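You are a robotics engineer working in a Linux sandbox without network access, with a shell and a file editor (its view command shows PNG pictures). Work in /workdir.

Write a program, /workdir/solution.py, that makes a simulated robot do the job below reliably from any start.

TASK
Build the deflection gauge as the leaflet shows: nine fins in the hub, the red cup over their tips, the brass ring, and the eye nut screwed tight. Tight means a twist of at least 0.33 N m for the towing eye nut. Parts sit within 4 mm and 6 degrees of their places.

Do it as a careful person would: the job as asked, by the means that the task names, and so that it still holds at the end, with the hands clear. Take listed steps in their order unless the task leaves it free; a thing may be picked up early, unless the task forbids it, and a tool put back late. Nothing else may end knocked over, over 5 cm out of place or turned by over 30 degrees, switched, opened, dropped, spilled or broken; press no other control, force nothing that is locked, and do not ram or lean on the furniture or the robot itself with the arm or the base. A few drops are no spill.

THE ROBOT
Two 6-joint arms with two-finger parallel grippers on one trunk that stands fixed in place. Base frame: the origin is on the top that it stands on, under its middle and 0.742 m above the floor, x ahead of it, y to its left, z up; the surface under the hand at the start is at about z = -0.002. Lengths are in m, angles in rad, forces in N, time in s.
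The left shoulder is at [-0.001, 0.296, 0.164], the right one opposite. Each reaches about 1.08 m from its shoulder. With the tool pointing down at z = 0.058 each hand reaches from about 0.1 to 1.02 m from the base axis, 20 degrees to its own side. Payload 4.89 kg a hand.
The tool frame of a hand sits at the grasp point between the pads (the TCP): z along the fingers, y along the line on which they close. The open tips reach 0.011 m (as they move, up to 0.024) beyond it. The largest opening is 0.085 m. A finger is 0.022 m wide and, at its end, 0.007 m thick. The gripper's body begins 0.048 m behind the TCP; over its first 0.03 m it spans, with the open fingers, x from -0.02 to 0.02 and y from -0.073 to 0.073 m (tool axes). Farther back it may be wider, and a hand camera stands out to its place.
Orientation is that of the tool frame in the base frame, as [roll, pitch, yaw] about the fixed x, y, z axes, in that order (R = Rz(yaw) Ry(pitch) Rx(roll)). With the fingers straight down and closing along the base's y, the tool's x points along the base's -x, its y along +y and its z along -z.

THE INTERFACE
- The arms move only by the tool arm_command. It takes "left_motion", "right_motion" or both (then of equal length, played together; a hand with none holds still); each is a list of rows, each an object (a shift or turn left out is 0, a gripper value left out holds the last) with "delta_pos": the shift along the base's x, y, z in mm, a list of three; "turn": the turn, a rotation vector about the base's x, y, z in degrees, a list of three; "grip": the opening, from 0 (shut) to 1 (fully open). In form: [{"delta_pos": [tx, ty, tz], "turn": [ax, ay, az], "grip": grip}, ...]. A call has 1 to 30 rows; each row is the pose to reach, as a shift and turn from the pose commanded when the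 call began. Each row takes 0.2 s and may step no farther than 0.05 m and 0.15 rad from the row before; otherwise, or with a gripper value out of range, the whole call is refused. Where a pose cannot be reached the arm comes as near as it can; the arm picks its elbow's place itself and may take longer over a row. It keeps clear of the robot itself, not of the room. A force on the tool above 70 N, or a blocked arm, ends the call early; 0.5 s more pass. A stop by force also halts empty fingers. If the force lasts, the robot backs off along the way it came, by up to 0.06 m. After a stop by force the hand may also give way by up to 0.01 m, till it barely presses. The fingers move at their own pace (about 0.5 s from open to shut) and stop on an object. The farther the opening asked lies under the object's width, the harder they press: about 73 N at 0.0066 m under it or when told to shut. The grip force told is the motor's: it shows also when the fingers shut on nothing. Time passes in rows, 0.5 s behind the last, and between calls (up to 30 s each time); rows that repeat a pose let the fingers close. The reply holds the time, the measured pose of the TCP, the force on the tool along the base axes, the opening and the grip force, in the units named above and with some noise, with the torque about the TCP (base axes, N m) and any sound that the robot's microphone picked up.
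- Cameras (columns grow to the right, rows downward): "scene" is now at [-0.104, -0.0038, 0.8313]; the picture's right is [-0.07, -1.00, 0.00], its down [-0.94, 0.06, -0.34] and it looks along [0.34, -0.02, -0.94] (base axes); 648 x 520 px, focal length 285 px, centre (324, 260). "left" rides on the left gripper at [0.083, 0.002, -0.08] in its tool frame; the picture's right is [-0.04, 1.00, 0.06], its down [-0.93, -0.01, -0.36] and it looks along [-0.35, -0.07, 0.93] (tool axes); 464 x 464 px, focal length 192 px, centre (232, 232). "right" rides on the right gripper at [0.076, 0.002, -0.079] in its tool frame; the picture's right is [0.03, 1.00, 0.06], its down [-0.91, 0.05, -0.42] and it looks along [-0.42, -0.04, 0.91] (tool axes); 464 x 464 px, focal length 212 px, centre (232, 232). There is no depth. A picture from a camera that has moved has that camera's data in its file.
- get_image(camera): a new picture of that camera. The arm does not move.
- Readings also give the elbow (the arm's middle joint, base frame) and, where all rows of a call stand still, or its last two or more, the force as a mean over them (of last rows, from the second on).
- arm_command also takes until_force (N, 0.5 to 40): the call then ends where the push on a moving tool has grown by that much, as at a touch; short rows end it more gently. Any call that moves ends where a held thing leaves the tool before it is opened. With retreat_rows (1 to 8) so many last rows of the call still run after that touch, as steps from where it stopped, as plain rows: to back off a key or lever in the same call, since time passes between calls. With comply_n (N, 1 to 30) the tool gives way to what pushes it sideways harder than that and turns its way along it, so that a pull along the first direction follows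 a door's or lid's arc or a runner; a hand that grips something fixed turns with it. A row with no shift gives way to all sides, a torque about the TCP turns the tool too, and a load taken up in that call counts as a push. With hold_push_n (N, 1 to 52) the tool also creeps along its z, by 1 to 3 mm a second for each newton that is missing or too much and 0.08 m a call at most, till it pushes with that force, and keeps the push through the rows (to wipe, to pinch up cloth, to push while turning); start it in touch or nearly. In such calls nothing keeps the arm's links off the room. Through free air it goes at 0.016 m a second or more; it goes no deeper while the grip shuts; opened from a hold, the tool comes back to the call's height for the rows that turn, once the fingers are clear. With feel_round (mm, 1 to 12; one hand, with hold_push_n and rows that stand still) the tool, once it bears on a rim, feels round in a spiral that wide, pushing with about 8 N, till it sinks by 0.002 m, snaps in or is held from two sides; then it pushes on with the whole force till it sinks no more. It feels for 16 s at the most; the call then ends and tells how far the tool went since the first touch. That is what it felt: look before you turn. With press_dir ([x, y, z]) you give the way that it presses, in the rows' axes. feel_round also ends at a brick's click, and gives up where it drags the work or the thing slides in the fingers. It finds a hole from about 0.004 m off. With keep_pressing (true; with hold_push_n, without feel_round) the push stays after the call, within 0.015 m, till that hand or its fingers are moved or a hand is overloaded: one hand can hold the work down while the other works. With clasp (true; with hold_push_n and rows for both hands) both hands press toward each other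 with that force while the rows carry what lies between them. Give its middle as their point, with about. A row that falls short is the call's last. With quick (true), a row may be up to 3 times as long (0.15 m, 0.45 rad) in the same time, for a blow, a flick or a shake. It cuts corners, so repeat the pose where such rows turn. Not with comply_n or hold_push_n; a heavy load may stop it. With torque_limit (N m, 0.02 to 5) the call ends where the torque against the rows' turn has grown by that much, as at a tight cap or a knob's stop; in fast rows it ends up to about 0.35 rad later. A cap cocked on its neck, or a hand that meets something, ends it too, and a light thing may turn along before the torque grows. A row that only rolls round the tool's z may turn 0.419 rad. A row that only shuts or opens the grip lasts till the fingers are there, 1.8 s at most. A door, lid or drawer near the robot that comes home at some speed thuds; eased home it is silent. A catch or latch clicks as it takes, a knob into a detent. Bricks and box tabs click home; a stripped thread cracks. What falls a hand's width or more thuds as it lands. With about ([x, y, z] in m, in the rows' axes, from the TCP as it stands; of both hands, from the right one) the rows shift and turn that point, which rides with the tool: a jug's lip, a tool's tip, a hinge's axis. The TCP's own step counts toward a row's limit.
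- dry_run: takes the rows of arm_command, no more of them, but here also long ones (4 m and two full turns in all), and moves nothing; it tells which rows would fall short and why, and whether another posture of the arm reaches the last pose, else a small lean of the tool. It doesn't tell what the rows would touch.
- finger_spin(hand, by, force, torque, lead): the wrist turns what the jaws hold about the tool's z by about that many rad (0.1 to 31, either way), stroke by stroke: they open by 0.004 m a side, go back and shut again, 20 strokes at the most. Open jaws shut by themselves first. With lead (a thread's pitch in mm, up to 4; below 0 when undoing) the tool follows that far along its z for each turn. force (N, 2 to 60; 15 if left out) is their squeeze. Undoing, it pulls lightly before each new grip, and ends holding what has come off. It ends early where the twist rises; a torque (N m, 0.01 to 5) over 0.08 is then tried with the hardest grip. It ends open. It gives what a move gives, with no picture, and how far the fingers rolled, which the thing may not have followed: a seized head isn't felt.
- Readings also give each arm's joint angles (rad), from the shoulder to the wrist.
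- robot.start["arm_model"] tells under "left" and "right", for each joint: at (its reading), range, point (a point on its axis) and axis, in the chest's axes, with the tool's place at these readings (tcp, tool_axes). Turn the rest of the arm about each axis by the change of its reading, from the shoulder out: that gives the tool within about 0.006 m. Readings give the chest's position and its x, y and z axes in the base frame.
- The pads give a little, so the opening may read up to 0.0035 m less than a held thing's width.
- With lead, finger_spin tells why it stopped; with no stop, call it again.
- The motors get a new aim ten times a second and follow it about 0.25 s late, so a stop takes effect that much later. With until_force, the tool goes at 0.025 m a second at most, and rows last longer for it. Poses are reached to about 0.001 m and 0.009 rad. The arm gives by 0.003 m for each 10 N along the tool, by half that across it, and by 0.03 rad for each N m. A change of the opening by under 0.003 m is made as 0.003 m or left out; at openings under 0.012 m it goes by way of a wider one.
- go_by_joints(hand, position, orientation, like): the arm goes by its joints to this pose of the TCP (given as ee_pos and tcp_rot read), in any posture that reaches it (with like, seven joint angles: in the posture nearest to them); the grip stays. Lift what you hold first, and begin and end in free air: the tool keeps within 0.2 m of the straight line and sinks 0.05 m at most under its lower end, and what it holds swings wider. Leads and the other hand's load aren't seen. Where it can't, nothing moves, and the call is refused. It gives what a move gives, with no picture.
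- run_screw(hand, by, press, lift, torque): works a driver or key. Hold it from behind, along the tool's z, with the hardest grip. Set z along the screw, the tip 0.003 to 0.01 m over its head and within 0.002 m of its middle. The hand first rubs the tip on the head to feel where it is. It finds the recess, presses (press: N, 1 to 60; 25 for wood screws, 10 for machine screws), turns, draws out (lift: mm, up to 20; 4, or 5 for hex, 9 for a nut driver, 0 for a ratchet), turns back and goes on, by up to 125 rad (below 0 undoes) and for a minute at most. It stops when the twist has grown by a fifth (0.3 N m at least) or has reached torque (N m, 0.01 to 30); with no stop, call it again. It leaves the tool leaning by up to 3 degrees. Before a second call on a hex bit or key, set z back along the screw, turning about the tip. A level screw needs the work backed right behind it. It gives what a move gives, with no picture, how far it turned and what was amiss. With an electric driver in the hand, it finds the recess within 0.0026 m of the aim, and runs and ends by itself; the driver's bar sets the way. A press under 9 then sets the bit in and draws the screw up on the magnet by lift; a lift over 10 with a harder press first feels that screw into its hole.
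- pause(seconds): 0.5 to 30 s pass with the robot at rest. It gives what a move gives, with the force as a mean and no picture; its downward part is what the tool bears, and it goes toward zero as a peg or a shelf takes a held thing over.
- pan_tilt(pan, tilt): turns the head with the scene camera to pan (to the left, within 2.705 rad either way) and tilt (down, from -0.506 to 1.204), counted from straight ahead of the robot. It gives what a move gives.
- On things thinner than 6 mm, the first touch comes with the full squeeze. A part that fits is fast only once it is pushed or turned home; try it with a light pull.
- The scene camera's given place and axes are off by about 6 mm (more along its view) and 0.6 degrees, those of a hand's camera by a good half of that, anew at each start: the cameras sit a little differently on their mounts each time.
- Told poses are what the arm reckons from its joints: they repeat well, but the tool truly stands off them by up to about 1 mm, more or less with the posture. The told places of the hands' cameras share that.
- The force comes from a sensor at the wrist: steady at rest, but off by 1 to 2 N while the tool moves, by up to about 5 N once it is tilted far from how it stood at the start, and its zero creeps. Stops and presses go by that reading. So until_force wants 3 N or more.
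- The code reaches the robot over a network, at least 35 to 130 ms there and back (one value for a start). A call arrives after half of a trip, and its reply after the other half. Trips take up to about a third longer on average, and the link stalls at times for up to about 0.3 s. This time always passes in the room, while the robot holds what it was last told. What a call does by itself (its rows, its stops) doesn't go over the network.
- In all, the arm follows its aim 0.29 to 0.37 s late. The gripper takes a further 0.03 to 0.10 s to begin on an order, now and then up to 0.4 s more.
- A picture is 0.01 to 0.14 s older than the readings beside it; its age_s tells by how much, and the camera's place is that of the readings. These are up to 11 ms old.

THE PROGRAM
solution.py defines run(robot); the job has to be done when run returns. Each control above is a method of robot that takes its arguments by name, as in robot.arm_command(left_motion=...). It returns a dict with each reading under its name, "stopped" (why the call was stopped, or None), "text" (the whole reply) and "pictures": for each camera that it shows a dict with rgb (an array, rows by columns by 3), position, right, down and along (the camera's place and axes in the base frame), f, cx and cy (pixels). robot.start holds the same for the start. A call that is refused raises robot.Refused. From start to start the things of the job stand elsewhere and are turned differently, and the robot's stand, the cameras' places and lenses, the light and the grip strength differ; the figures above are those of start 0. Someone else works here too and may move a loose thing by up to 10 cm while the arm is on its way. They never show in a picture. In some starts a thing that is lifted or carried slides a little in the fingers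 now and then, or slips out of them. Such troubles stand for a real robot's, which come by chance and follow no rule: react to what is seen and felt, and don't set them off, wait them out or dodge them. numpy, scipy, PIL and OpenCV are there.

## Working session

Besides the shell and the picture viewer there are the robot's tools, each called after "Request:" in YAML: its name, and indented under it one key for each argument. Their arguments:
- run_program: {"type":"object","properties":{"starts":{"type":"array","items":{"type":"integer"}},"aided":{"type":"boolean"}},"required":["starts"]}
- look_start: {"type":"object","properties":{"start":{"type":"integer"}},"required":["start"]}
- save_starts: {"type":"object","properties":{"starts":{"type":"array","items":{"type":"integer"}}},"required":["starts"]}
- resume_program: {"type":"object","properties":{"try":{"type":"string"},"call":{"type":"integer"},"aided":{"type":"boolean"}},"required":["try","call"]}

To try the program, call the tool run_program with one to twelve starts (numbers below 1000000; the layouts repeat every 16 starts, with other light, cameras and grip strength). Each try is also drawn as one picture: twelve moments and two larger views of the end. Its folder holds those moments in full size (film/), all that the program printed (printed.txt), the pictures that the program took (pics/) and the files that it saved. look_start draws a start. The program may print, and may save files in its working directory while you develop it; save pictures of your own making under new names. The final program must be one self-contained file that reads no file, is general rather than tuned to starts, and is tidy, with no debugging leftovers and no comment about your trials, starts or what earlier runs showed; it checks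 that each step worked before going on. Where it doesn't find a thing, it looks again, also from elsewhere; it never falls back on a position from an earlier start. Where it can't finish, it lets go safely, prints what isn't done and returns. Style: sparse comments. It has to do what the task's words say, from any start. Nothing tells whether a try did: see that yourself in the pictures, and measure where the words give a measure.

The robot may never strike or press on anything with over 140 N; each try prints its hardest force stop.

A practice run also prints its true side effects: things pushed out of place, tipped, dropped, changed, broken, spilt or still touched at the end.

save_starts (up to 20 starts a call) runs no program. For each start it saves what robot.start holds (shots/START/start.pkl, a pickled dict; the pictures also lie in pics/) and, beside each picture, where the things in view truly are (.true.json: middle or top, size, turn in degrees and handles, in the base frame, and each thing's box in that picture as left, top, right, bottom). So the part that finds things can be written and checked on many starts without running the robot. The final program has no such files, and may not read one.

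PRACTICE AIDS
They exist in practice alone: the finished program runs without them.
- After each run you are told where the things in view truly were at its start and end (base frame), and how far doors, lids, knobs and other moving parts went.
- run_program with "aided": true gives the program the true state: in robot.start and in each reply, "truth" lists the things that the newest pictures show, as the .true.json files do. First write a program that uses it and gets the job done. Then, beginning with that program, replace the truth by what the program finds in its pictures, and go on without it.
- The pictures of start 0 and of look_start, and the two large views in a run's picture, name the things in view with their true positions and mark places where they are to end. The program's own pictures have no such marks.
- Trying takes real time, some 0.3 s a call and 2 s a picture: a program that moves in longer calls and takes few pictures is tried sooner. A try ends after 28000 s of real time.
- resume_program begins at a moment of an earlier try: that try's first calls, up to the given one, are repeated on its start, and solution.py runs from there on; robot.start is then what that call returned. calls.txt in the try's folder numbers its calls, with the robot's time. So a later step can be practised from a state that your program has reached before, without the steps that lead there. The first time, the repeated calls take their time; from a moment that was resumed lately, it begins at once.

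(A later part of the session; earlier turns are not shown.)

```bash
cd /workdir && cat src/c_shapes.py src/d_sight.py
```

```text
# ---------------------------------------------------------------- the parts' shapes

MM = 0.001


class Shape:
    """Triangles, points with tangents on the sharp edges, and chords with normals on the curved faces."""

    def __init__(self, faces=(), edges=(), chords=()):
        self.faces = np.reshape(faces, (-1, 3, 3))
        self.edges = np.reshape(edges, (-1, 2, 3))
        self.chords = np.reshape(chords, (-1, 4, 3))

    def __add__(self, other):
        return Shape(*(np.concatenate(both) for both in zip(vars(self).values(), vars(other).values())))

    def placed(self, T):
        R = T[:3, :3].T
        return Shape(apply(T, self.faces), np.hstack([apply(T, self.edges[:, :1]), self.edges[:, 1:] @ R]),
                     np.hstack([apply(T, self.chords[:, :2]), self.chords[:, 2:] @ R]))

    def outline(self, eye):
        """Points and tangents on the sharp edges, and where the curved faces turn away from the eye."""
        a, b, m, n = self.chords.transpose(1, 0, 2)
        u, v = ((eye - a) * m).sum(1), ((eye - b) * n).sum(1)
        k = u * v < 0
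        t = (u[k] / (u[k] - v[k]))[:, None]
        points = a[k] + t * (b - a)[k]
        tangents = unit(np.cross(m[k] + t * (n - m)[k], eye - points))
        return np.vstack([self.edges[:, 0], points]), np.vstack([self.edges[:, 1], tangents])


def skin(grid):
    a, b, c, d = grid[:-1, :-1], grid[1:, :-1], grid[1:, 1:], grid[:-1, 1:]
    return Shape(np.stack([a, b, c, a, c, d], 2))


def strokes(corners, spacing, closed=True):
    corners, edges = np.array(corners, float), []
    for a, b in zip(corners if closed else corners[:-1], np.roll(corners, -1, 0)):
        n = round(np.linalg.norm(b - a) / spacing)
        edges += [((a + (b - a) * (k + 0.5) / n) * MM, unit(b - a)) for k in range(n)]
    return Shape(edges=edges)


def spokes(count):
    angles = np.linspace(0, 2 * np.pi, count + 1)
    return np.column_stack([np.cos(angles), np.sin(angles), 0 * angles])


def lathe(profile, sharp, spacing):
    """A turned part from (radius, height) pairs; sharp lists those that show as a circle."""
    profile, out = np.array(profile) * MM, spokes(32)
    shape = skin(np.array([r * spokes(16) + z * Z for r, z in profile]))
    for r, z in profile[list(sharp)]:
        shape += Shape(edges=[(r * u + z * Z, np.cross(Z, u)) for u in spokes(int(2 * np.pi * r / MM / spacing))[1:]])
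    for a, b in zip(profile, profile[1:]):
        normals = unit((b - a)[1] * out - (b - a)[0] * Z)
        n = round(abs(b - a)[1] / MM / spacing) if b[1] > a[1] else 0
        for r, z in (a + (b - a) * (k + 0.5) / n for k in range(n)):
            points = r * out + z * Z
            shape += Shape(chords=np.stack([points[:-1], points[1:], normals[:-1], normals[1:]], 1))
    return shape


def torus(major, minor):
    out, around = spokes(24)[:, None], spokes(16)[None]
    normals = out * around[..., :1] + Z * around[..., 1:2]
    grid = (major * out + minor * normals) * MM
    across = np.stack([grid[1:, :-1], grid[1:, 1:], normals[1:, :-1], normals[1:, 1:]], 2)
    along = np.stack([grid[:-1, 1::2], grid[1:, 1::2], normals[:-1, 1::2], normals[1:, 1::2]], 2)
    return skin(grid[:, ::2]) + Shape(chords=across) + Shape(chords=along)


def prism(section, half, middle, spacing):
    """A section of (x, z) corners, all in sight of its middle, drawn out along y."""
    rims = np.array([[(x, y, z) for x, z in section + section[:1]] for y in (-half, half)])
    hubs = np.array([[(middle[0], y, middle[1])] * (len(section) + 1) for y in (-half, half)])
    shape = skin(np.array([hubs[0], rims[0], rims[1], hubs[1]]) * MM)
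    for corners in [*rims, *rims.transpose(1, 0, 2)[1:]]:
        shape += strokes(corners, spacing if len(corners) > 2 else min(spacing, half * 0.7), closed=False)
    return shape


def rack_shape(slots):
    half = (slots - 1) * RACK_PITCH / MM / 2 + 18
    return (prism([(-36, 0), (36, 0), (36, 8), (-36, 8)], half, (0, 4), 8)
            + prism([(-28, 8), (22.2, 8), (22.2, 32.6), (-28, 32.6)], half, (0, 20), 8))


def rack_seats(slots):
    return [pose((-0.0155, (k - (slots - 1) / 2) * RACK_PITCH, 0.008)) for k in range(slots)]


FINS, RACK_PITCH = 9, 0.0435
HUB_SEATS = [flat_pose(0, 0, 0, 2 * np.pi * k / FINS) @ pose((0.0145, 0, 0.0082)) for k in range(FINS)]
SLOT_DEPTH, HUB_RADIUS, HUB_TOP, STUD_TOP = 0.0244, 0.0475, 0.0326, 0.2125
CUP_SEAT, RING_SEAT, NUT_SEAT = 0.158, 0.189, 0.1995

SLOT = strokes([(-0.5, -2.75, 24.5), (19, -2.75, 24.5), (19, 2.75, 24.5), (-0.5, 2.75, 24.5)], 3.5)
HUB = sum((SLOT.placed(seat) for seat in HUB_SEATS),
          lathe([(47.4, 0), (47.3, 32.7), (10.2, 32.7), (10.2, 192), (5.3, 197), (5.3, 212), (0, 212)], (0, 1, 3, 5), 5))
FIN = prism([(0, 0), (18.5, 0), (18.5, 24.3), (31.4, 24.3), (60, 59), (60, 112), (27, 146.8), (8.1, 146.8),
             (8.1, 157.7), (6, 159.8), (0, 159.8)], 2.5, (4, 80), 5)
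CUP = lathe([(10.5, 12), (24, 12), (29, 0), (30.3, 0), (30.3, 14), (17.7, 18), (17.7, 30.5), (10.5, 30.5), (10.5, 12)],
            (0, 3, 4, 5, 6, 7), 3.5)
RING = lathe([(10.9, 0.4), (18.6, 0.4), (18.6, 10), (10.9, 10), (10.9, 0.4)], range(4), 2.5)
NUT = (lathe([(6, 12), (6, 0), (14.4, 0), (14.4, 13.6), (8.5, 20.7), (0, 20.7)], (1, 2, 3), 3)
       + torus(17.35, 5.1).placed(pose((0, 0, 0.0371), turn(Y * np.pi / 2))))


# ---------------------------------------------------------------- pictures

def balls_in(solid):
    """A row of balls that about fills a solid."""
    frame, half, rim, is_round = solid
    k = 2 if is_round else half.argmax()
    radius = half[0] if is_round else np.sort(half)[1] + rim
    end = max(half[k] + rim - 0.6 * radius, 0)
    centres = apply(inverse(frame), np.linspace(-end, end, int(3 * end / radius) + 2)[:, None] * np.eye(3)[k])
    return np.column_stack([centres, np.full(len(centres), radius)])


FIXED_BALLS = np.vstack([balls_in(solid) for solid in TRUNK + FEET["left"] + FEET["right"]])


def ball_ranges(eye, rays, balls):
    """How far each ray from the eye runs before it meets a ball."""
    centres = (balls[:, :3] - eye).astype(np.float32)
    outside = (centres ** 2).sum(1) - balls[:, 3].astype(np.float32) ** 2
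    along = rays.astype(np.float32) @ centres[outside > 0].T
    inside = along ** 2 - outside[outside > 0]
    return np.where((inside > 0) & (along > 0), along - np.sqrt(np.abs(inside)), 9.0).min(-1)


def face_ranges(eye, rays, faces):
    """How far each ray from the eye runs before it meets a triangle."""
    if not len(rays):
        return np.zeros(0)
    axes = axes_from(unit((0.3, 0.5, 0.8)), rays.mean(0))
    rays, corners = (rays @ axes).astype(np.float32), ((faces - eye) @ axes).astype(np.float32)
    flat, spread = (v[..., :2] / np.maximum(v[..., 2:], 1e-4) for v in (corners, rays))
    a, b, c = corners[np.all((flat.max(1) > spread.min(0)) & (flat.min(1) < spread.max(0)), 1)].transpose(1, 0, 2)
    volume = (a * np.cross(b, c)).sum(1)
    real = np.abs(volume) > 1e-11
    u, v, w = (rays @ (np.cross(p, q)[real].T / volume[real]) for p, q in ((b, c), (c, a), (a, b)))
    return 1 / np.where(np.minimum(np.minimum(u, v), w) >= 0, u + v + w, 0).max(1, initial=0.1)


def sample(image, pixels, method=cv2.INTER_LINEAR):
    pixels = np.asarray(pixels, np.float32)
    values = cv2.remap(image, pixels.reshape(len(pixels), -1, 2), None, method)
    return values.reshape(pixels.shape[:-1] + image.shape[2:])


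def doubled(directions):
    """Directions at twice their angle, so that opposite ones are alike."""
    x, y = directions[..., 0], directions[..., 1]
    return np.stack([x * x - y * y, 2 * x * y], -1) / (x * x + y * y + 1e-18)[..., None]


def edge_field(image):
    """At each pixel, the doubled direction of the colour's steepest change, times that change."""
    level = cv2.GaussianBlur(image, (0, 0), 5) + 25
    gx, gy = (cv2.Scharr(image, cv2.CV_32F, k, 1 - k, scale=1 / 32) / level for k in (1, 0))
    field = np.dstack([(gx * gx - gy * gy) @ np.ones(3, np.float32), (2 * gx * gy) @ np.ones(3, np.float32)])
    return field / np.sqrt(np.hypot(field[..., :1], field[..., 1:]) + 1e-12)


def crests(field, grain):
    """The edge field thinned to its crests, with strong edges all counting alike."""
    strength = np.hypot(field[..., 0], field[..., 1]) + 1e-9
    return field * ((strength / cv2.dilate(strength, np.ones((3, 3)))) ** 4 * strength
                    / (strength ** 2 + grain ** 2))[..., None]


class View:
    """One picture of a hand's camera."""

    def __init__(self, picture, hand, mount, robot_balls):
        u, _, vt = np.linalg.svd(np.column_stack([picture["right"], picture["down"], picture["along"]]))
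        self.told, self.hand, self.mount = pose(picture["position"], u @ vt), hand, mount
        self.rgb, self.focal = cv2.GaussianBlur(np.asarray(picture["rgb"], np.float32), (0, 0), 0.55), picture["f"]
        self.centre = np.array([picture["cx"], picture["cy"]]) - 0.5
        self.extent = np.array(self.rgb.shape[1::-1])
        self.robot_balls = np.vstack([robot_balls, FIXED_BALLS])
        self.edges = edge_field(self.rgb)
        self.grain = 2.5 * float(np.median(np.linalg.norm(self.edges[:len(self.rgb) // 2], axis=-1))) + 0.005
        self.blurs = {}

    @property
    def T(self):
        return self.told @ self.mount

    @property
    def eye(self):
        return self.T[:3, 3]

    def project(self, points):
        local = apply(inverse(self.T), points)
        return self.centre + self.focal * local[..., :2] / np.maximum(local[..., 2:], 1e-3)

    def rays(self, pixels):
        flat = (pixels - self.centre) / self.focal
        return unit(np.concatenate([flat, np.ones_like(flat[..., :1])], -1) @ self.T[:3, :3].T)

    def on_level(self, pixels, z):
        rays = self.rays(pixels)
        return self.eye + rays * (z - self.eye[2]) / rays[..., 2:]

    def frames(self, pixels):
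        return np.all((pixels > 3) & (pixels < self.extent - 4), -1)

    def robot_ranges(self):
        grid = np.dstack(np.meshgrid(*(np.arange(1.5, n, 4) for n in self.extent)))
        ranges = cv2.erode(ball_ranges(self.eye, self.rays(grid), self.robot_balls), np.ones((3, 3)))
        return cv2.resize(ranges, tuple(self.extent), interpolation=cv2.INTER_NEAREST)

    def open_to(self, points):
        """The pixels of a grid of points, and which of them are in the picture and not behind the robot."""
        pixels = self.project(points)
        free = sample(self.robot_ranges, pixels, cv2.INTER_NEAREST) > np.linalg.norm(points - self.eye, axis=-1)
        return pixels, free & self.frames(pixels)

    def lines(self, blur):
        if blur not in self.blurs:
            field = cv2.GaussianBlur(crests(self.edges, self.grain), (0, 0), blur) * (1.5 + 1.3 * blur)
            self.blurs[blur] = field / np.sqrt(1 + (field ** 2).sum(-1, keepdims=True))
        return self.blurs[blur]

    def outline(self, shape, T, size, blockers=None):
        """The shape's edge points and tangents that show here, in its own frame."""
        eye = self.eye
        points, tangents = shape.outline(apply(inverse(T), eye) / size)
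        world = apply(T, points * size)
        ranges, rays = np.linalg.norm(world - eye, axis=1), unit(world - eye)
        keep = np.flatnonzero(self.frames(self.project(world)) & (np.abs((rays @ T[:3, :3] * tangents).sum(1)) < 0.98))
        keep = keep[ball_ranges(eye, rays[keep], self.robot_balls) > ranges[keep]]
        keep = keep[face_ranges(eye, rays[keep], apply(T, shape.faces * size)) > ranges[keep] - 0.0012]
        if blockers is not None:
            keep = keep[face_ranges(eye, rays[keep], blockers) > ranges[keep] - 0.002]
        keep = keep[np.unique(self.project(world[keep]) // 2 @ (1, 4096), return_index=True)[1]]
        return points[keep], tangents[keep]

    def normals(self, points, tangents):
        along = unit(self.project(points + 1e-4 * tangents) - self.project(points))
        return along[:, ::-1] * (1, -1)


def level_grid(low, high, cell, z):
    xs, ys = np.meshgrid(np.arange(low[0], high[0], cell), np.arange(low[1], high[1], cell))
    return np.dstack([xs, ys, np.full_like(xs, z)])


# ---------------------------------------------------------------- where the cameras really sit

def grain_matches(views, z, reach, cell=0.0015, half=13):
    """Pixels of pairs of views that show the same patch of the bench's grain."""
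    grid, maps, found = level_grid((-0.15, -0.7), (0.7, 0.7), cell, z), [], []
    for view in views:
        pixels, shown = view.open_to(grid)
        image = sample(np.log(view.rgb.mean(-1) + 25), pixels, cv2.INTER_CUBIC)
        shown = (shown & (unit(view.eye - grid)[..., 2] > 0.55)).astype(np.uint8)
        maps.append((cv2.GaussianBlur(image, (0, 0), 0.6) - cv2.GaussianBlur(image, (0, 0), 4),
                     cv2.erode(shown, np.ones((2 * (half + reach) + 1,) * 2), borderValue=0)))
    wide = half + reach
    for a, b in itertools.combinations(range(len(views)), 2):
        pairs = []
        for i, j in np.argwhere((maps[a][1] & maps[b][1])[::18, ::18]) * 18:
            likeness = cv2.matchTemplate(maps[b][0][i - wide:i + wide + 1, j - wide:j + wide + 1],
                                         maps[a][0][i - half:i + half + 1, j - half:j + half + 1], cv2.TM_CCOEFF_NORMED)
            _, best, _, (x, y) = cv2.minMaxLoc(likeness)
            if best < 0.75 or min(x, y) == 0 or max(x, y) == 2 * reach:
                continue
            n = likeness[y - 1:y + 2, x - 1:x + 2].astype(float).T
            skew = (n[2, 2] + n[0, 0] - n[0, 2] - n[2, 0]) / 4
            curve = -np.array([[n[2, 1] - 2 * n[1, 1] + n[0, 1], skew], [skew, n[1, 2] - 2 * n[1, 1] + n[1, 0]]])
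            if np.linalg.eigvalsh(curve)[0] > 0.025:
                shift = np.linalg.solve(curve, [n[2, 1] - n[0, 1], n[1, 2] - n[1, 0]]) / 2 + (x - reach, y - reach)
                pairs.append((grid[i, j], grid[i, j] + np.append(shift * cell, 0)))
        if pairs:
            first, second = np.transpose(pairs, (1, 0, 2))
            found.append((views[a], views[a].project(first), views[b], views[b].project(second)))
    return found


def calibrate(views, z):
    """Corrects the mount that one camera's views share till they agree about the bench; gives its height."""
    mount = views[0].mount
    x = np.array([*mount[:3, 3], *turn_vector(mount[:3, :3]), z])

    def misses(x, matches):
        mount[:] = pose(x[:3], turn(x[3:6]))
        apart = [(a.on_level(p, x[6]) - b.on_level(q, x[6]))[:, :2].ravel() / MM for a, p, b, q in matches]
        return np.concatenate(apart + [x * 30])

    for reach in (8, 3):
        matches = grain_matches(views, x[6], reach)
        for scale in (2.0, 0.3):
            x = optimize.least_squares(misses, x, args=(matches,), loss="cauchy", f_scale=scale, x_scale=0.01).x
        left = np.abs(misses(x, matches))
    return x[6], int((left < 0.6).sum() // 2)


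# ---------------------------------------------------------------- fitting shapes to edges

class Slack:
    """How far a pose may be off: shifts and turns in a frame, and a share of the size."""

    def __init__(self, frame, shifts, turns, size=0.0):
        self.frame = frame
        self.spread = np.array([*np.broadcast_to(shifts, 3), *np.broadcast_to(turns, 3), size])

    def moves(self, steps):
        steps = np.atleast_2d(steps) * self.spread
        moves = np.tile(np.eye(4), (len(steps), 1, 1))
        moves[:, :3, :3], moves[:, :3, 3] = turn(steps[:, 3:6]), steps[:, :3]
        return self.frame @ moves @ inverse(self.frame), np.exp(steps[:, 6])

    def carry(self, steps, T, size, points):
        moves, growth = self.moves(steps)
        poses = moves @ T
        return size * growth[:, None, None] * (points @ poses[:, :3, :3].transpose(0, 2, 1)) + poses[:, None, :3, 3]


class Fit:
    """A shape's pose, found by laying its edges on those in the views."""

    def __init__(self, shape, T, size, slack, views, blockers=None):
        self.shape, self.first, self.slack, self.views, self.blockers = shape, (T, size), slack, views, blockers
        self.step = np.zeros(7)
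        self.score, self.count, self.doubt = 0.0, 0, slack.spread

    @property
    def T(self):
        return self.slack.moves(self.step)[0][0] @ self.first[0]

    @property
    def size(self):
        return self.slack.moves(self.step)[1][0] * self.first[1]

    def sighted(self, most):
        T, size, rng = self.T, self.size, np.random.default_rng(0)
        for view in self.views:
            points, tangents = view.outline(self.shape, T, size, self.blockers)
            keep = rng.permutation(len(points))[:most]
            if len(keep) > 3:
                yield view, points[keep], view.normals(apply(T, points[keep] * size), tangents[keep] @ T[:3, :3].T)

    def search(self, blurs=(4, 2, 2, 1), tries=500):
        """Tries many poses within the slack, closing in on the best."""
        rng, sighted = np.random.default_rng(0), list(self.sighted(max(50, 400 // len(self.views))))
        if sighted:
            best, spread = self.step[None], 1.0
            for blur in blurs:
                steps = np.vstack([best, best[rng.integers(len(best), size=tries)] + rng.normal(0, spread, (tries, 7))])
                votes = [(sample(view.lines(blur), view.project(self.slack.carry(steps, *self.first, points)))
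                          * doubled(normals)).sum(-1) for view, points, normals in sighted]
                scores = np.hstack(votes).mean(1) - 0.004 * (steps[:, self.slack.spread > 0] ** 2).sum(1)
                best, spread = steps[np.argsort(-scores)[:tries // 50]], spread * 0.4
            self.step = best[0]
        return self

    def refine(self, reaches=(4, 2.5, 1.5)):
        for reach in reaches:
            offsets, rates, peaks, places = np.arange(-reach - 1, reach + 1.1, 0.5), [], [], []
            for view, points, normals in self.sighted(400):
                probes = self.step + np.vstack([np.zeros(7), 1e-3 * np.eye(7)])
                pixels = view.project(self.slack.carry(probes, *self.first, points))
                rates.append(((pixels[1:] - pixels[0]) * normals).sum(-1).T / 1e-3)
                across = sample(view.edges, pixels[0][:, None] + offsets[:, None] * normals[:, None], cv2.INTER_CUBIC)
                strength = (across * doubled(normals)[:, None]).sum(-1) / view.grain
                before, at, after = strength[:, :-2], strength[:, 1:-1], strength[:, 2:]
                aligned = at * view.grain > 0.6 * np.linalg.norm(across[:, 1:-1], axis=-1)
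                peaks.append(np.where(aligned & (at > before) & (at >= after), at ** 2 / (at ** 2 + 1), 0))
                places.append(offsets[1:-1] + 0.25 * (after - before) / np.maximum(2 * at - before - after, 1e-6))
            if not rates:
                self.score, self.count = 0.0, 0
                return self
            rates, peaks, places = np.vstack(rates), np.vstack(peaks), np.vstack(places)
            change, rows = np.zeros(7), np.arange(len(rates))
            for width in np.geomspace(reach * 0.8, max(reach * 0.3, 0.7), 6):
                pull = peaks * np.exp(-0.5 * ((places - (rates @ change)[:, None]) / width) ** 2)
                pick = pull.argmax(1)
                weighted = rates.T * pull[rows, pick] / (1 + width ** 2)
                stiffness = weighted @ rates + np.eye(7)
                change = np.linalg.solve(stiffness, weighted @ places[rows, pick] - self.step)
            self.step = self.step + change
            self.score, self.count = pull.max(1).mean(), len(rows)
            self.doubt = np.sqrt(np.diag(np.linalg.inv(stiffness))) * self.slack.spread
        return self
```

```bash
cd /workdir && cat src/e_find.py dev/v.py dev/t6.py dev/lib1.py dev/e7.py dev/mk.sh
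```

```text
# ---------------------------------------------------------------- finding things

BENCH_AREA = np.array([(-0.16, -0.62), (0.56, 0.62)])


class Level:
    """The edges that the views agree on in one level plane."""
    CELL = 0.002

    def __init__(self, views, z, area=BENCH_AREA):
        self.z, self.grid = z, level_grid(*area, self.CELL, z)
        field, weights = np.zeros((*self.grid.shape[:2], 2), np.float32), 0.5
        for view in views:
            pixels, shown = view.open_to(self.grid)
            ranges = np.linalg.norm(view.eye - self.grid, axis=-1)
            weight = shown * np.clip(((view.eye[2] - z) / ranges - 0.35) / 0.4, 0, 1) * np.minimum(0.45 / ranges, 2)
            if weight.any():
                edges = edge_field(sample(view.rgb, pixels))
                grain = 2.5 * np.median(np.linalg.norm(edges[weight > 0], axis=-1)) + 0.005
                field += crests(edges, grain) * weight[..., None]
                weights = weights + weight[..., None]
        field /= weights
        self.field = cv2.GaussianBlur(field, (0, 0), 1) - cv2.GaussianBlur(field, (0, 0), 8)

    def likely(self, shape, size, rests, count):
        """The poses, each a rest shifted along the bench, where the shape's edges at this level fit best."""
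        maps = []
        for T in rests:
            points, tangents = shape.placed(pose(axes=T[:3, :3])).outline(Z * 100)
            points = points * size + T[:3, 3]
            keep = (np.abs(points[:, 2] - self.z) < 0.012) & (np.abs(tangents[:, 2]) < 0.8)
            cells = np.round(points[keep, :2] / self.CELL).astype(int)
            half = np.abs(cells).max()
            kernel = np.zeros((2 * half + 1, 2 * half + 1, 2), np.float32)
            np.add.at(kernel, (cells[:, 1] + half, cells[:, 0] + half), -doubled(tangents[keep]) / keep.sum())
            maps.append(sum(cv2.filter2D(self.field[..., k], -1, kernel[..., k], borderType=cv2.BORDER_CONSTANT)
                            for k in (0, 1)))
        which, best, found = np.argmax(maps, 0), np.max(maps, 0), []
        for _ in range(count):
            x, y = cv2.minMaxLoc(best)[3]
            found.append(shifted(rests[which[y, x]], self.grid[y, x] * (1, 1, 0)))
            cv2.circle(best, (x, y), 14, -1, -1)
        return found


def spun(T, count, whole=2 * np.pi):
    return [flat_pose(0, 0, 0, whole * k / count) @ T for k in range(count)]


def nearest_views(views, point, count):
    """The views that show a point best."""
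    around = point + np.vstack([np.eye(3), -np.eye(3)[:2]])[None] * 0.025
    worth = [view.open_to(around)[1].mean() / np.linalg.norm(view.eye - point) for view in views]
    return [views[k] for k in np.argsort(worth)[::-1][:count]]


def on_bench(T, shift, yaw, size=0.0):
    return Slack(pose(T[:3, 3]), (shift, shift, 0.0005), (0, 0, yaw), size)


def find_hub(views, bench):
    guesses = Level(views, bench + HUB_TOP * 0.96).likely(HUB, 0.96, spun(pose(Z * bench), 4, 2 * np.pi / FINS), 3)
    fits = [Fit(HUB, T, 0.96, on_bench(T, 0.002, 0.08, 0.06), nearest_views(views, T[:3, 3] + Z * 0.03, 8))
            for T in guesses]
    return max((fit.search().refine() for fit in fits), key=lambda fit: fit.score)


def full_rack(slots):
    return sum((FIN.placed(seat) for seat in rack_seats(slots)), rack_shape(slots))


def find_racks(views, bench, size):
    """Fits of the filled racks with their numbers of slots, the surest first."""
    shapes = {slots: full_rack(slots) for slots in (4, 5)}
    about = flat_pose(0.008 * size, 0, 0, np.pi)

    def fit(slots, T, near, shift, yaw):
        return Fit(shapes[slots], T, size, on_bench(T, shift, yaw), near), slots

    def worth(entry):
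        return (entry[0].score - 0.25) * entry[0].count

    rough, found = [], []
    for T in Level(views, bench + 0.155 * size).likely(shapes[4], size, spun(pose(Z * bench), 18, np.pi), 10):
        near = nearest_views(views, T[:3, 3] + Z * 0.12, 6)
        rough += [fit(4, G, near, 0.005, 0.06)[0].search((4, 2, 1), 200).refine((2.5, 1.5)) for G in (T, T @ about)]
    for first in sorted(rough, key=lambda fit: -fit.score):
        if len(found) < 3 and all(gap(first.T, known.T)[0] > 0.115 for known, _ in found):
            others = [fit(5 if k % 2 else 4, first.T @ pose(Y * k * RACK_PITCH * size / 2), first.views, 0.003, 0.03)
                      for k in range(-3, 4)]
            found.append(max(((other.refine((2.5, 1.5)), slots) for other, slots in others), key=worth))
    return sorted(found, key=lambda entry: -entry[0].score)
import pickle,sys,time,glob,os
for f in ('a_kin','b_room','c_shapes','d_sight','e_find'): exec(compile(open(f'src/{f}.py').read(),f'src/{f}.py','exec'))
np.set_printoptions(precision=3,suppress=True,linewidth=200)
D=np.radians
def rballs(last):
    out=[]
    for h in HANDS:
        c,r=arm_balls(h,np.delete(last[h+'_joint angles'],2),hand_balls(last[h+'_width'])); out.append(np.column_stack([c[0],r]))
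    return np.vstack(out)
def load(run,mounts=None):
    mounts=mounts or {h:np.eye(4) for h in HANDS}; vs=[]
    for p in pickle.load(open(run+'/pics.pkl','rb')):
        if p['cam'] in HANDS:
            v=View(p,p['cam'],mounts[p['cam']],rballs(p['last'])); v.p=p; v.tag=p['tag']; vs.append(v)
    return vs
def calibrated(run):
    f=run+'/cal.pkl'
    if os.path.exists(f):
        m,z=pickle.load(open(f,'rb')); return load(run,m),z
    m={h:np.eye(4) for h in HANDS}; vs=load(run,m); z={}
    for h in HANDS:
        t=time.time(); z[h],n=calibrate([v for v in vs if v.hand==h and v.tag=='survey'],-.005)
        print(run,h,n,round(z[h]*1000,2),m[h][:3,3]*1000,turn_vector(m[h][:3,:3])*1000,round(time.time()-t,1),[t['foot_top_z'][0] for t in truth(vs,'hub')])
    pickle.dump((m,z),open(f,'wb')); return vs,z
def truth(vs,name):
    T={}
    for v in vs:
        for t in v.p['truth']:
            if name in t['name'] and all(np.linalg.norm(np.subtract(k,t['centre']))>.005 for k in T): T[tuple(t['centre'])]=t
    return list(T.values())
SURV=sorted(glob.glob('runs/01[45]_*'),key=lambda r:int(r.split('start')[1])%16)
def overlay(v,items,size=300,blockers=None,pad=12):
    P=[v.project(apply(T,v.outline(sh,T,s,blockers)[0]*s)) for sh,T,s in items]; A=np.vstack(P)
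    if len(A)<4: return None
    c=(A.min(0)+A.max(0))/2; K=size/(np.ptp(A,axis=0).max()+2*pad)
    im=cv2.warpAffine(v.rgb.astype(np.uint8),np.array([[K,0,size/2-K*c[0]],[0,K,size/2-K*c[1]]]),(size,size),flags=cv2.INTER_CUBIC)
    for p,col in zip(P,itertools.cycle([(0,255,255),(255,0,255),(0,255,0),(0,0,255)])):
        for x in (p-c)*K+size/2: cv2.circle(im,(int(x[0]*16),int(x[1]*16)),12,col,-1,cv2.LINE_AA,4)
    return im
def show(ims,cols=6,out='dev/a.png'):
    ims=[i for i in ims if i is not None]; h=max(i.shape[0] for i in ims); w=max(i.shape[1] for i in ims); cols=min(cols,len(ims))
    ims=[np.pad(i if i.ndim==3 else np.dstack([i]*3),((0,h-i.shape[0]),(0,w-i.shape[1]),(0,0))) for i in ims]
    while len(ims)%cols: ims.append(ims[0]*0)
    cv2.imwrite(out,np.vstack([np.hstack(ims[i:i+cols]) for i in range(0,len(ims),cols)])[...,::-1])
exec(open('dev/v.py').read())
def err(T,c,name,vs):
    t=min(truth(vs,name),key=lambda t:np.linalg.norm(apply(T,c)-t['centre'])); return np.round((apply(T,c)-t['centre'])[:2]*1000,1),t['yaw']
for r in SURV:
    vs,z=calibrated(r); z=np.mean(list(z.values())); t0=time.time()
    H=find_hub(vs,z); s=H.size; e,y=err(H.T,(0,0,.1),'hub',vs)
    print(r,'hub %.2f'%H.score,e,'yaw %.1f'%wrap(np.degrees(yaw_of(H.T))-y+90,40),'size %.3f %.3f'%(s,truth(vs,'hub')[0]['size'][2]/.2128),'t %.1f'%(time.time()-t0))
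    for F,n in find_racks(vs,z,s):
        e,y=err(F.T,(0,0,.016),'holder',vs); print('   rack',n,'%.2f'%F.score,F.count,e,'%.1f'%wrap(np.degrees(yaw_of(F.T))-y-90,360),end=';')
    print('t %.1f'%(time.time()-t0))
    L=Level(vs,z+.008)
    lying=pose(Z*(z+.0178*s),turn(Y*D(102.7))@turn(Z*np.pi)); lying[0,3]=-.03*s
    for name,sh,rests,c in(('cup',CUP,[pose(Z*z)],0),('ring',RING,[pose(Z*z)],0),('nut',NUT,spun(lying,18),.029)):
        fs=[Fit(sh,T,s,on_bench(T@pose(Z*c),.002,.25 if c else 0),nearest_views(vs,T[:3,3],6)).search((2,1),200).refine() for T in L.likely(sh,s,rests,4)]
        print('  ',name,*['%.2f(%.0f)'%(F.score,np.linalg.norm(err(F.T,(0,0,c*s),name,vs)[0]) if truth(vs,name) else -1) for F in fs[:3]],end='')
    print()

import pickle,time
np.set_printoptions(precision=4,suppress=True,linewidth=200)
D=np.radians
class Dev:
    def __init__(s,robot):
        s.r=robot; s.now=robot.start; s.aim={h:s.tool(h) for h in HANDS}; s.pics=[]; s.rng=np.random.default_rng(0)
        s.load={h:np.zeros((0,4)) for h in HANDS}; s.things={}; s.truth=robot.start.get('truth',[]); s.z=-0.002; s.log=[]
        s.from_truth()
    def tr(s,name): return [t for t in s.truth if name in t['name']]
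    def from_truth(s):
        s.things={'table':[block(pose((0,0,s.z-.05)),(2,2,.05))]+PLATES,'wall':[block(pose((.85,0,.5)),(.1,2,1))]}
        n=0
        for i,t in enumerate(s.truth):
            T=flat_pose(*t['centre'],D(t['yaw'])); h=np.array(t['size'])/2
            if t['name']=='gauge fin':
                k=h[2]/.08
                s.things['fin',n]=[block(T,(h[0],h[1],.035*k)),block(T@pose((-.01*k,0,0)),(.02*k,h[1],.055*k)),block(T@pose((-.025*k,0,0)),(.005*k,h[1],.08*k))]
                if t['foot_top_z'][0]<s.z+.0095: s.things['rack',n]=[block(T@pose((-.015,0,-.071)),(.037,.025,.017))]
                n+=1
            elif 'hub' in t['name']:
                s.z=t['foot_top_z'][0]
                s.things['hub']=[drum(*t['centre'][:2],s.z,s.z+.035,h[0]),drum(*t['centre'][:2],s.z,t['foot_top_z'][1],.012)]
            elif 'nut' in t['name']: s.things['nut']=[drum(*t['centre'][:2],0,.03,.035)]
            elif t['name']=='leaflet':
                s.things['leaflet']=[block(T@pose((0,k*h[1]/2,0),turn(X*k*np.arctan2(h[1],2*h[2]))),(h[0],.004,np.hypot(h[1],2*h[2])/2)) for k in(-1,1)]
            else: s.things[t['name'].split()[-1]]=[block(T,h)]
    def tool(s,h): return pose(s.now[h+'_ee_pos'],Rotation.from_euler('xyz',s.now[h+'_tcp_rot']).as_matrix())
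    def q(s,h): return np.delete(s.now[h+'_joint angles'],2)
    def F(s,h): return np.array(s.now[h+'_contact_force'])
    def M(s,h): return np.array(s.now[h+'_moment'])
    def space(s,h,skip=(),opening=None):
        o=OTHER[h]
        return Space(h,np.vstack([hand_balls(s.now[h+'_width'] if opening is None else opening),s.load[h]]),[x for k,v in s.things.items() if k not in skip for x in v],arm_solids(o,s.q(o),s.now[o+'_width']))
    def rows(s,h,poses,grip=None):
        A=s.aim[h]
        rows=[{'delta_pos':((T[:3,3]-A[:3,3])*1000).tolist(),'turn':np.degrees(turn_vector(T[:3,:3]@A[:3,:3].T)).tolist()} for T in poses]
        last=np.zeros(3)
        for r in rows:
            v=np.array(r['turn']); last=min((v+k*360*unit(v) for k in(-1,0,1)),key=lambda w:np.linalg.norm(w-last)); r['turn']=last.tolist()
        if grip is not None:
            for r in rows: r['grip']=float(np.clip(grip/.085,0,1))
        return rows
    def took(s,r):
        s.now=r; s.truth=r.get('truth',s.truth)
    def play(s,h,poses,grip=None,**kw):
        poses=list(poses)
        while poses:
            n=next((k for k,T in enumerate(poses[:30]) if gap(T,s.aim[h])[1]>2.9),30)
            part,poses=poses[:n],poses[n:]
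            s.took(s.r.arm_command(**{h+'_motion':s.rows(h,part,grip)},**kw))
            s.aim[h]=part[-1]
            if s.now['stopped']:
                print('  STOP',s.now['stopped']); s.aim[h]=s.tool(h); return False
            if (not poses and gap(s.aim[h],s.tool(h))[0]>.004) or 'hold_push_n' in kw or 'comply_n' in kw:
                print('  resync',gap(s.aim[h],s.tool(h)),s.extra()); s.aim[h]=s.tool(h)
        return True
    def extra(s): return [l for l in s.now['text'].split('\n') if not l.startswith(('left_','right_','time_s','chest','head','left joints','right joints'))]
    def st(s,h,tag=''):
        T=s.tool(h);A=s.aim[h]
        print(tag,h,'t',s.now['time_s'],'p',T[:3,3],'err mm',np.round((T[:3,3]-A[:3,3])*1000,1),'mrad',np.round(turn_vector(T[:3,:3]@A[:3,:3].T)*1000),'F',s.F(h),'M',s.M(h),'w',s.now[h+'_width'],s.now[h+'_grasp_force'],s.extra() or '')
    def lin(s,h,T,step=.01,hold=1,angle=.1,**kw): return s.play(h,line(s.aim[h],T,step,angle)+[T]*hold,**kw)
    def grip(s,h,w,n=2): return s.play(h,[s.aim[h]]*n,grip=w)
    def poses(s,h,corners):
        out=[]
        for a,b in zip(corners,corners[1:]):
            n=2
            while True:
                t=np.linspace(0,1,n+1); t=.4*t+.6*t*t*(3-2*t)
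                T=chain(h,a+(b-a)*t[:,None])[1]
                g=np.array([gap(A,B) for A,B in zip(T,T[1:])]).max(0)
                k=max(g[0]/.046,g[1]/.14)
                if k<=1: break
                n=max(n+1,int(n*k))
            out+=list(T[1:])+[T[-1]]
        return out
    def go(s,h,T,skip=(),grip=None,least=.005):
        q=joints_for(h,T); sp=s.space(h,skip)
        if q is None or sp.leeway(q)<least: return False
        c=sp.path(s.q(h),q,s.rng)
        if c is None: print('  no path'); return False
        P=s.poses(h,c); k=-(-len(P)//30)
        r=s.r.dry_run(**{h+'_motion':s.rows(h,P[::-1][::k][::-1])})
        if 'every row' not in r['text']: print('  dry',r['text'],'lee',sp.leeway(np.vstack([np.linspace(a,b,30) for a,b in zip(c,c[1:])]))); return False
        return s.play(h,P,grip)
    def pic(s,c,tag=''):
        r=s.r.get_image(camera=c); s.truth=r.get('truth',s.truth)
        p=dict(r['pictures'][c]); p['cam']=c; p['tag']=tag; p['truth']=s.truth
        p['last']={k:v for k,v in s.now.items() if k not in('pictures','truth')}
        s.pics.append(p); return p
    def look(s,h,target,az,el,dist,tag='',skip=(),least=.012):
        d=np.array([np.cos(D(az))*np.cos(D(el)),np.sin(D(az))*np.cos(D(el)),np.sin(D(el))])
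        cam=np.array(target)+d*dist; sp=s.space(h,skip); c=[]
        for roll in np.arange(0,2*np.pi,np.pi/12):
            R=turn(d*roll)@axes_from(np.array([.3,.2,.9]),-d)
            T=pose(cam-R@[.08,0,-.083],R); q=joints_for(h,T)
            if q is not None and sp.leeway(q)>least: c.append((joint_travel(q,s.q(h)),roll,T))
        for _,_,T in sorted(c)[:3]:
            if s.go(h,T,skip):
                s.took(s.r.pause(seconds=.5)); s.pic(h,tag); return True
        print('cannot look',h,tag,az,el,dist,len(c)); return False
    def save(s): pickle.dump(s.pics,open('pics.pkl','wb')); pickle.dump(s.log,open('log.pkl','wb'))
def run(robot):
    b=Dev(robot)
    try: main(b)
    finally: b.save()
def lookout(h,q1,out,target,roll,height=.35):
    m=MIRROR[h]; ahead,side=np.array([np.cos(q1),np.sin(q1),0]),np.array([-np.sin(q1),np.cos(q1),0])
    c=(SHOULDER+SIDE_STEP*side+out*ahead)*m; c[2]=height+HAND
    v=np.cross(-Z,unit(target-c)); z=turn(unit(v)*min(np.arcsin(np.linalg.norm(v)),.6))@-Z
    p=c+HAND*z; p[2]=height
    q=joints_for(h,pose(p,axes_from(-ahead*m,z)))
    if q is not None: q[5]=roll
    return q
def main(b):
    b.things={'table':[block(pose((0,0,-.05)),(2,2,.05))],'wall':[block(pose((.79,0,.5)),(.1,2,1))]}
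    for h in HANDS:
        T=b.tool(h); b.lin(h,shifted(T,Z*max(0,.35-T[2,3])),step=.04,grip=.016)
    for h in HANDS:
        q=b.q(h); goal=np.array([q[0],-.6,2.0,1.4,1.57,q[5]]); same=joints_for(h,b.tool(h))
        if same is None or abs(same-q).max()>.1 or q[0]>1:
            for g in (goal,np.array([1.0,*goal[1:]])):
                T=tool_at(h,g); print('unfold',b.q(h),g,b.space(h).leeway(np.linspace(b.q(h),g,30)),b.now['time_s'])
                try: b.took(b.r.go_by_joints(hand=h,position=T[:3,3].tolist(),orientation=Rotation.from_matrix(T[:3,:3]).as_euler('xyz').tolist(),like=np.insert(g,2,0).tolist()))
                except b.r.Refused as e: print('refused',e); continue
                b.aim[h]=T; b.st(h,'unfolded'); print(b.q(h)); b.aim[h]=b.tool(h)
        else: b.play(h,b.poses(h,[q,goal]))
    for h in HANDS:
        q1=b.q(h)[0]; rest=b.q(h); sg=1 if rest[5]>0 else -1
        for roll,out,y in zip(np.linspace(2.6,-2.6,7)*sg,(.25,.5,.25,.38,.25,.5,.25),(-.25,-.25,0,.25,-.3,0,.2)):
            for o in (out,out+.04,out-.05,out+.08,out-.1):
                q=lookout(h,q1,o,np.array([.17,y,0])*MIRROR[h],roll)
                if q is not None and abs(q[1])<.7 and b.space(h).leeway(np.linspace(b.q(h),q,20))>.01: break
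            else: print('skip',h,roll); continue
            P=b.poses(h,[b.q(h),q]); b.play(h,P+P[-1:]); b.pic(h,'survey'); b.pics[-1]['aim']=b.aim[h]
#!/bin/bash
cat src/a_kin.py src/b_room.py dev/lib1.py "$@" > solution.py
```

```bash
cd /workdir && cat dev/e4.py dev/e6.py dev/sheet.py dev/tab2.py; ls runs; python dev/sheet.py runs/015_start5 all 5 0.7; ls dev/*.png
```

```text
def feas(b,h,poses,skip,op):
    sp=b.space(h,skip,op); sp.robot=TRUNK+FEET[OTHER[h]]; q=sp.straight(poses)
    return -1 if q is None else sp.leeway(q)
def park(b,o,poses):
    h=OTHER[o]; Q=np.array([joints_for(h,T) for T in poses]); c,r=arm_balls(h,Q,hand_balls(.05))
    def clear(q): return (solid_distances(c,arm_solids(o,q,.085))-r[:,None]).min()
    if clear(b.q(o))>.06: return
    sp=b.space(o); C=[]
    for q1 in np.arange(-1.2,2.3,.2):
        for q2,q3 in((-.3,1.5),(-.7,1.7),(0,1.0),(-.4,1.0)):
            q=np.array([q1,q2,q3,q2+q3,1.57,b.q(o)[5]*.9])
            if sp.leeway(q)>.012: C.append((-min(clear(q),.08)*20+joint_travel(q,b.q(o)),q))
    for _,q in sorted(C,key=lambda c:c[0])[:8]:
        if b.go(o,tool_at(o,q)): print('  parked',o,q,clear(q)); return
def near(b,name,p): return min(b.tr(name),key=lambda t:np.linalg.norm(np.array(t['centre'])-p))
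def brief(t): return t['centre'],t['yaw'],t['tilt']
def main(b):
    t=b.tr('hub')[0]; s=t['size'][2]/.213; z=t['foot_top_z'][0]; hub=np.array([*t['centre'][:2],z]); hy=t['yaw']-90
    fins={i:flat_pose(*t['centre'],D(t['yaw']))@pose((-.03*s,0,-.08*s)) for i,t in enumerate(b.tr('gauge fin'))}
    for k in range(9):
        S=flat_pose(*hub,D(hy+40*k))@pose((.0143*s,0,.008*s)); C=[]
        for i,F in fins.items():
            for h in HANDS:
                G=tool_down((.034*s,0,.135*s),0)
                C.append((min(feas(b,h,[F@G,shifted(F@G,Z*.08)],[('fin',i)],.016),feas(b,h,[S@G,shifted(S@G,Z*.08)],[],.016),.004)+1e-4*np.linalg.norm(F[:3,3]-SHOULDER*MIRROR[h]),i,h))
        l,i,h=max(C); F=fins.pop(i); print('fin',k,i,h,round(l,4))
        park(b,OTHER[h],[F@G,shifted(F@G,Z*.08),S@G,shifted(S@G,Z*.08)])
        assert b.go(h,shifted(F@G,Z*.07),grip=.016)
        b.lin(h,F@G); b.grip(h,0,3); b.lin(h,shifted(F@G,Z*.05)); del b.things['fin',i]
        b.load[h]=np.array([[*apply(inverse(G),(x*s,0,zz*s)),.008] for x,zz in [(.006,zz) for zz in np.arange(.006,.16,.015)]+[(.025,.03),(.04,.05),(.054,.065),(.054,.085),(.054,.105)]])
        A=S@pose((.03,0,.04))@G
        assert b.go(h,A,least=0)
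        t=near(b,'gauge fin',apply(b.tool(h),(0,0,.055))); e=apply(G@inverse(b.tool(h)),t['centre'])-np.array([.03,0,.08])*s
        if np.linalg.norm(e)>.0015 or t['tilt']: print('  SLID',e,t); G=pose(-e*[1,0,1])@G
        b.lin(h,shifted(S@G,Z*.04),hold=2)
        b.lin(h,shifted(S@G,-Z*.004),step=.002,until_force=4); d=(b.tool(h)[2,3]-(S@G)[2,3])*1000
        print('  depth',round(d,1),b.F(h),b.M(h))
        if d>3:
            p=b.tool(h)[:3,3]
            b.play(h,[b.aim[h]]*2,hold_push_n=8,feel_round=3); print('  moved',S[:3,:3].T@(b.tool(h)[:3,3]-p)*1000,b.F(h),b.M(h),b.now['time_s'])
        b.grip(h,.016); b.lin(h,shifted(b.aim[h],Z*.07)); b.load[h]=np.zeros((0,4))
        print('  ',brief(near(b,'gauge fin',apply(S,(.03,0,.08)))),apply(S,(.03*s,0,.08*s)),brief(b.tr('hub')[0]))
        b.things['in',k]=[block(S@pose((.03*s,0,.085*s)),(.03*s,.0025,.03*s)),block(S@pose((.012*s,0,.08*s)),(.012*s,.0025,.07*s))]
    print('CALL fins done',b.now['time_s'])
    for name,c,hz,seat in(('cup',[.03,.274],.0205,.155),('ring',[.173,-.309],.002,.186)):
        C=[]; c=np.array([*c,z])
        for h in HANDS:
            for yaw in range(0,360,15):
                for pitch in(0,-25,25):
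                    T=tool_down(c+Z*(hz+.011*abs(np.sin(D(pitch)))),D(yaw),D(pitch))@pose((0,0,-.0232))
                    l=feas(b,h,[T,shifted(T,Z*.06)],[name,'table'],.05)
                    if l>.003: C.append((abs(pitch)-min(l,.03)*100-(30 if name=='cup' and h=='left' else 0),h,yaw,pitch,T))
        _,h,yaw,pitch,T=min(C,key=lambda c:c[0]); print(name,h,yaw,pitch); park(b,OTHER[h],[T,shifted(T,Z*.06),tool_down(hub+Z*.25,np.pi)])
        assert b.go(h,shifted(T,Z*.06),grip=.05)
        b.pic(h,name); b.lin(h,T); b.grip(h,0,3); b.st(h,'shut'); b.pic(h,name); b.lin(h,shifted(T,Z*.06)); b.things.pop(name,None)
        b.load[h]=np.array([[0,0,.025,.033]])
        for yaw in range(0,360,30):
            S=flat_pose(*(hub+Z*seat),D(yaw))@pose(-c)@T
            if feas(b,h,[S,shifted(S,Z*.08)],list(b.things)[1:],.04)>.01 and b.go(h,shifted(S,Z*(.25-seat)),least=0): break
        b.lin(h,shifted(S,Z*(.216-seat))); b.pic(h,name); b.st(h,'over')
        b.lin(h,shifted(S,-Z*.006),step=.003,until_force=6); print('  depth',(b.tool(h)[2,3]-S[2,3])*1000); b.st(h,'down'); print(b.tr(name))
        b.play(h,[b.aim[h]]*8,hold_push_n=10,press_dir=[0,0,-1]); print('  depth',(b.tool(h)[2,3]-S[2,3])*1000); b.st(h,'push'); b.pic(h,name)
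        b.grip(h,.05); b.lin(h,shifted(b.aim[h],Z*.07)); b.load[h]=np.zeros((0,4)); b.pic(h,name); print(b.tr(name))
    for az,el,d in((0,10,.12),(60,30,.12),(100,50,.16)): b.look(h,hub+Z*.17,az,el,d,'stack')
def handover(b,g,t,Gg,Gt):
    C=[]
    for p in itertools.product((.2,.28),(-.08,0,.08),(.33,.4)):
        for az in(-30,0,30):
            for el in(30,45,60):
                sg=1 if t=='left' else -1
                zn=turn(Z*D(az))@np.array([0,sg*np.cos(D(el)),np.sin(D(el))]); N=pose(p,axes_from(Z,zn))
                for G in Gt:
                    qg,qt,qa=joints_for(g,N@Gg),joints_for(t,N@G),joints_for(t,N@G@pose((0,0,-.08)))
                    if qg is None or qt is None or qa is None: continue
                    sp=b.space(g); sp.robot=TRUNK+FEET[t]; s2=b.space(t); s2.robot=TRUNK+FEET[g]+arm_solids(g,qg,.03)[:-2]
                    C.append((min(sp.leeway(qg),s2.leeway([qt,qa]),.03)-.002*max(abs(qg[5]),abs(qt[5])),N,G,p,az,el))
    c=max(C,key=lambda c:c[0]); print(len(C),c[0],c[3:]); return c[1],c[2]
def nut(b): print('   ',[(t['centre'],t['yaw'],t['tilt'],t['foot_top_z']) for t in b.tr('nut')+b.tr('hub')])
def main(b):
    hub=np.array([.1885,.0333,-.002])
    zn=np.array([np.cos(D(42))*np.cos(D(13)),np.sin(D(42))*np.cos(D(13)),-np.sin(D(13))])
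    N=pose((.306,-.370,.008),axes_from(Z,zn))@pose((0,0,-.0302))
    Gg=pose((.018,0,.006),axes_from(-Z,-X)); Gt=[pose((0,0,.024+.024),axes_from(k*Y,-Z)) for k in(-1,1)]
    g,t='right','left'
    print(joints_for(g,N@Gg))
    assert b.go(g,shifted(N@Gg,Z*.07),grip=.045)
    b.pic(g,'above'); b.lin(g,N@Gg); b.grip(g,0,3); b.st(g,'shut'); b.pic(g,'shut'); b.lin(g,shifted(N@Gg,Z*.07)); del b.things['nut']
    b.load[g]=np.array([[*apply(inverse(Gg),(0,0,.036)),.024]])
    N,G=handover(b,g,t,Gg,Gt)
    assert b.go(t,N@G@pose((0,0,-.1)),grip=.03)
    assert b.go(g,N@Gg)
    b.pic(g,'giver'); b.pic(t,'taker'); nut(b); print(apply(N,(0,0,.0302)))
    b.lin(t,N@G@pose((0,0,-.05)));b.pic(t,'taker')
    b.lin(t,N@G); b.st(t,'at'); b.pic(t,'taker'); b.grip(t,0,3); b.st(t,'both'); b.st(g,'both')
    b.grip(g,.045); b.lin(g,b.aim[g]@pose((0,0,-.08))); b.st(t,'mine'); b.pic(t,'held'); b.pic(g,'given'); nut(b)
    b.load[g]=np.zeros((0,4)); b.load[t]=np.array([[0,0,.036,.02]])
    assert b.go(g,tool_down((.3,-.45,.35),np.pi))
    h=t
    def at(yaw,z): return flat_pose(*(hub+Z*z),yaw)@G
    Q=[(joints_for(h,at(y,.24)),y) for y in np.arange(0,6.28,.1)]
    q,y0=max([x for x in Q if x[0] is not None and abs(x[0][5])<2.8],key=lambda x:x[0][5]*np.sign(wrap(Q[11][0][5]-Q[12][0][5])*-1) if Q[11][0] is not None and Q[12][0] is not None else x[0][5])
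    print(q,joints_for(h,at(y0-.5,.24)))
    assert b.go(h,at(y0,.25),least=0)
    b.lin(h,at(y0,.222)); b.pic(h,'over'); nut(b); b.st(h,'over')
    b.lin(h,at(y0,.2),step=.001,until_force=4); b.st(h,'touch'); nut(b)
    b.play(h,[b.aim[h]]*2,hold_push_n=8,feel_round=3); b.st(h,'felt'); b.pic(h,'felt'); nut(b)
    for k in range(5):
        A=b.aim[h]
        b.play(h,[A@pose(axes=turn(Z*.2*i)) for i in (1,2,3,4,5,5)],hold_push_n=6,torque_limit=.3); b.st(h,'turn'); nut(b)
    b.pic(h,'turned'); nut(b)
    A=b.aim[h]; b.lin(h,shifted(A,Z*.005),step=.001,hold=2); b.st(h,'pull'); nut(b); b.lin(h,A); 
    for k in range(2):
        b.took(b.r.finger_spin(hand=h,by=31,lead=2,torque=.1)); b.aim[h]=b.tool(h); b.st(h,'spun'); b.pic(h,'spun'); nut(b)
import sys,pickle,numpy as np,cv2
# sheet.py run tags|indices cols scale [crop]
P=pickle.load(open(sys.argv[1]+'/pics.pkl','rb')); tags=sys.argv[2].split(','); cols=int(sys.argv[3]); K=float(sys.argv[4])
box=[int(x) for x in sys.argv[5].split(',')] if len(sys.argv)>5 else [0,0,464,464]
ims=[]
for i,p in enumerate(P):
    if p['tag'] in tags or str(i) in tags or tags==['all']:
        im=cv2.resize(p['rgb'][box[1]:box[3],box[0]:box[2]],None,fx=K,fy=K,interpolation=cv2.INTER_CUBIC if K>1 else cv2.INTER_AREA)
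        cv2.putText(im,f"{i} {p['cam'][0]} {p['tag']}",(3,14),0,.5,(255,0,255),1); ims.append(im)
while len(ims)%cols: ims.append(ims[0]*0)
cv2.imwrite('dev/a.png',np.vstack([np.hstack(ims[i:i+cols]) for i in range(0,len(ims),cols)])[...,::-1])
import pickle,glob,json,numpy as np
np.set_printoptions(precision=2,suppress=True,linewidth=200)
for s in [0,16,32,48,1,17,18,3,19,4,20,5,6,7,8,9,10,26,11,27,13,29,14,15,31]:
    d=pickle.load(open(f'shots/{s}/start.pkl','rb'))
    print(s,'L',np.delete(d['left_joint angles'],2),np.array(d['left_ee_pos']),'R',np.delete(d['right_joint angles'],2),np.array(d['right_ee_pos']))
    T={}
    for f in glob.glob(f'shots/{s}/pics/*.true.json'):
        j=json.load(open(f)); j=j if isinstance(j,list) else j.get('things',j)
        for t in j: T[t['name'],tuple(t['centre'])]=t
    if s<16 or s==18: print('     ',' | '.join(f"{t['name'].split()[-1][:4]} {t['centre'][0]:.2f},{t['centre'][1]:.2f} y{t['yaw']:.0f}" for k,t in sorted(T.items()) if t['name'].split()[-1] not in('lid','can','tape','mug')))
002_start1
004_start0
005_start0
006_start0
007_start0
008_start0
009_start0
010_start0
011_start0
012_start0
013_start0
014_start13
014_start15
014_start4
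014_start7
015_start0
015_start1
015_start10
015_start11
015_start14
015_start18
015_start3
015_start5
015_start6
015_start8
015_start9
dev/a.png
dev/b.png
dev/l003.png
dev/l005.png
dev/l008.png
```

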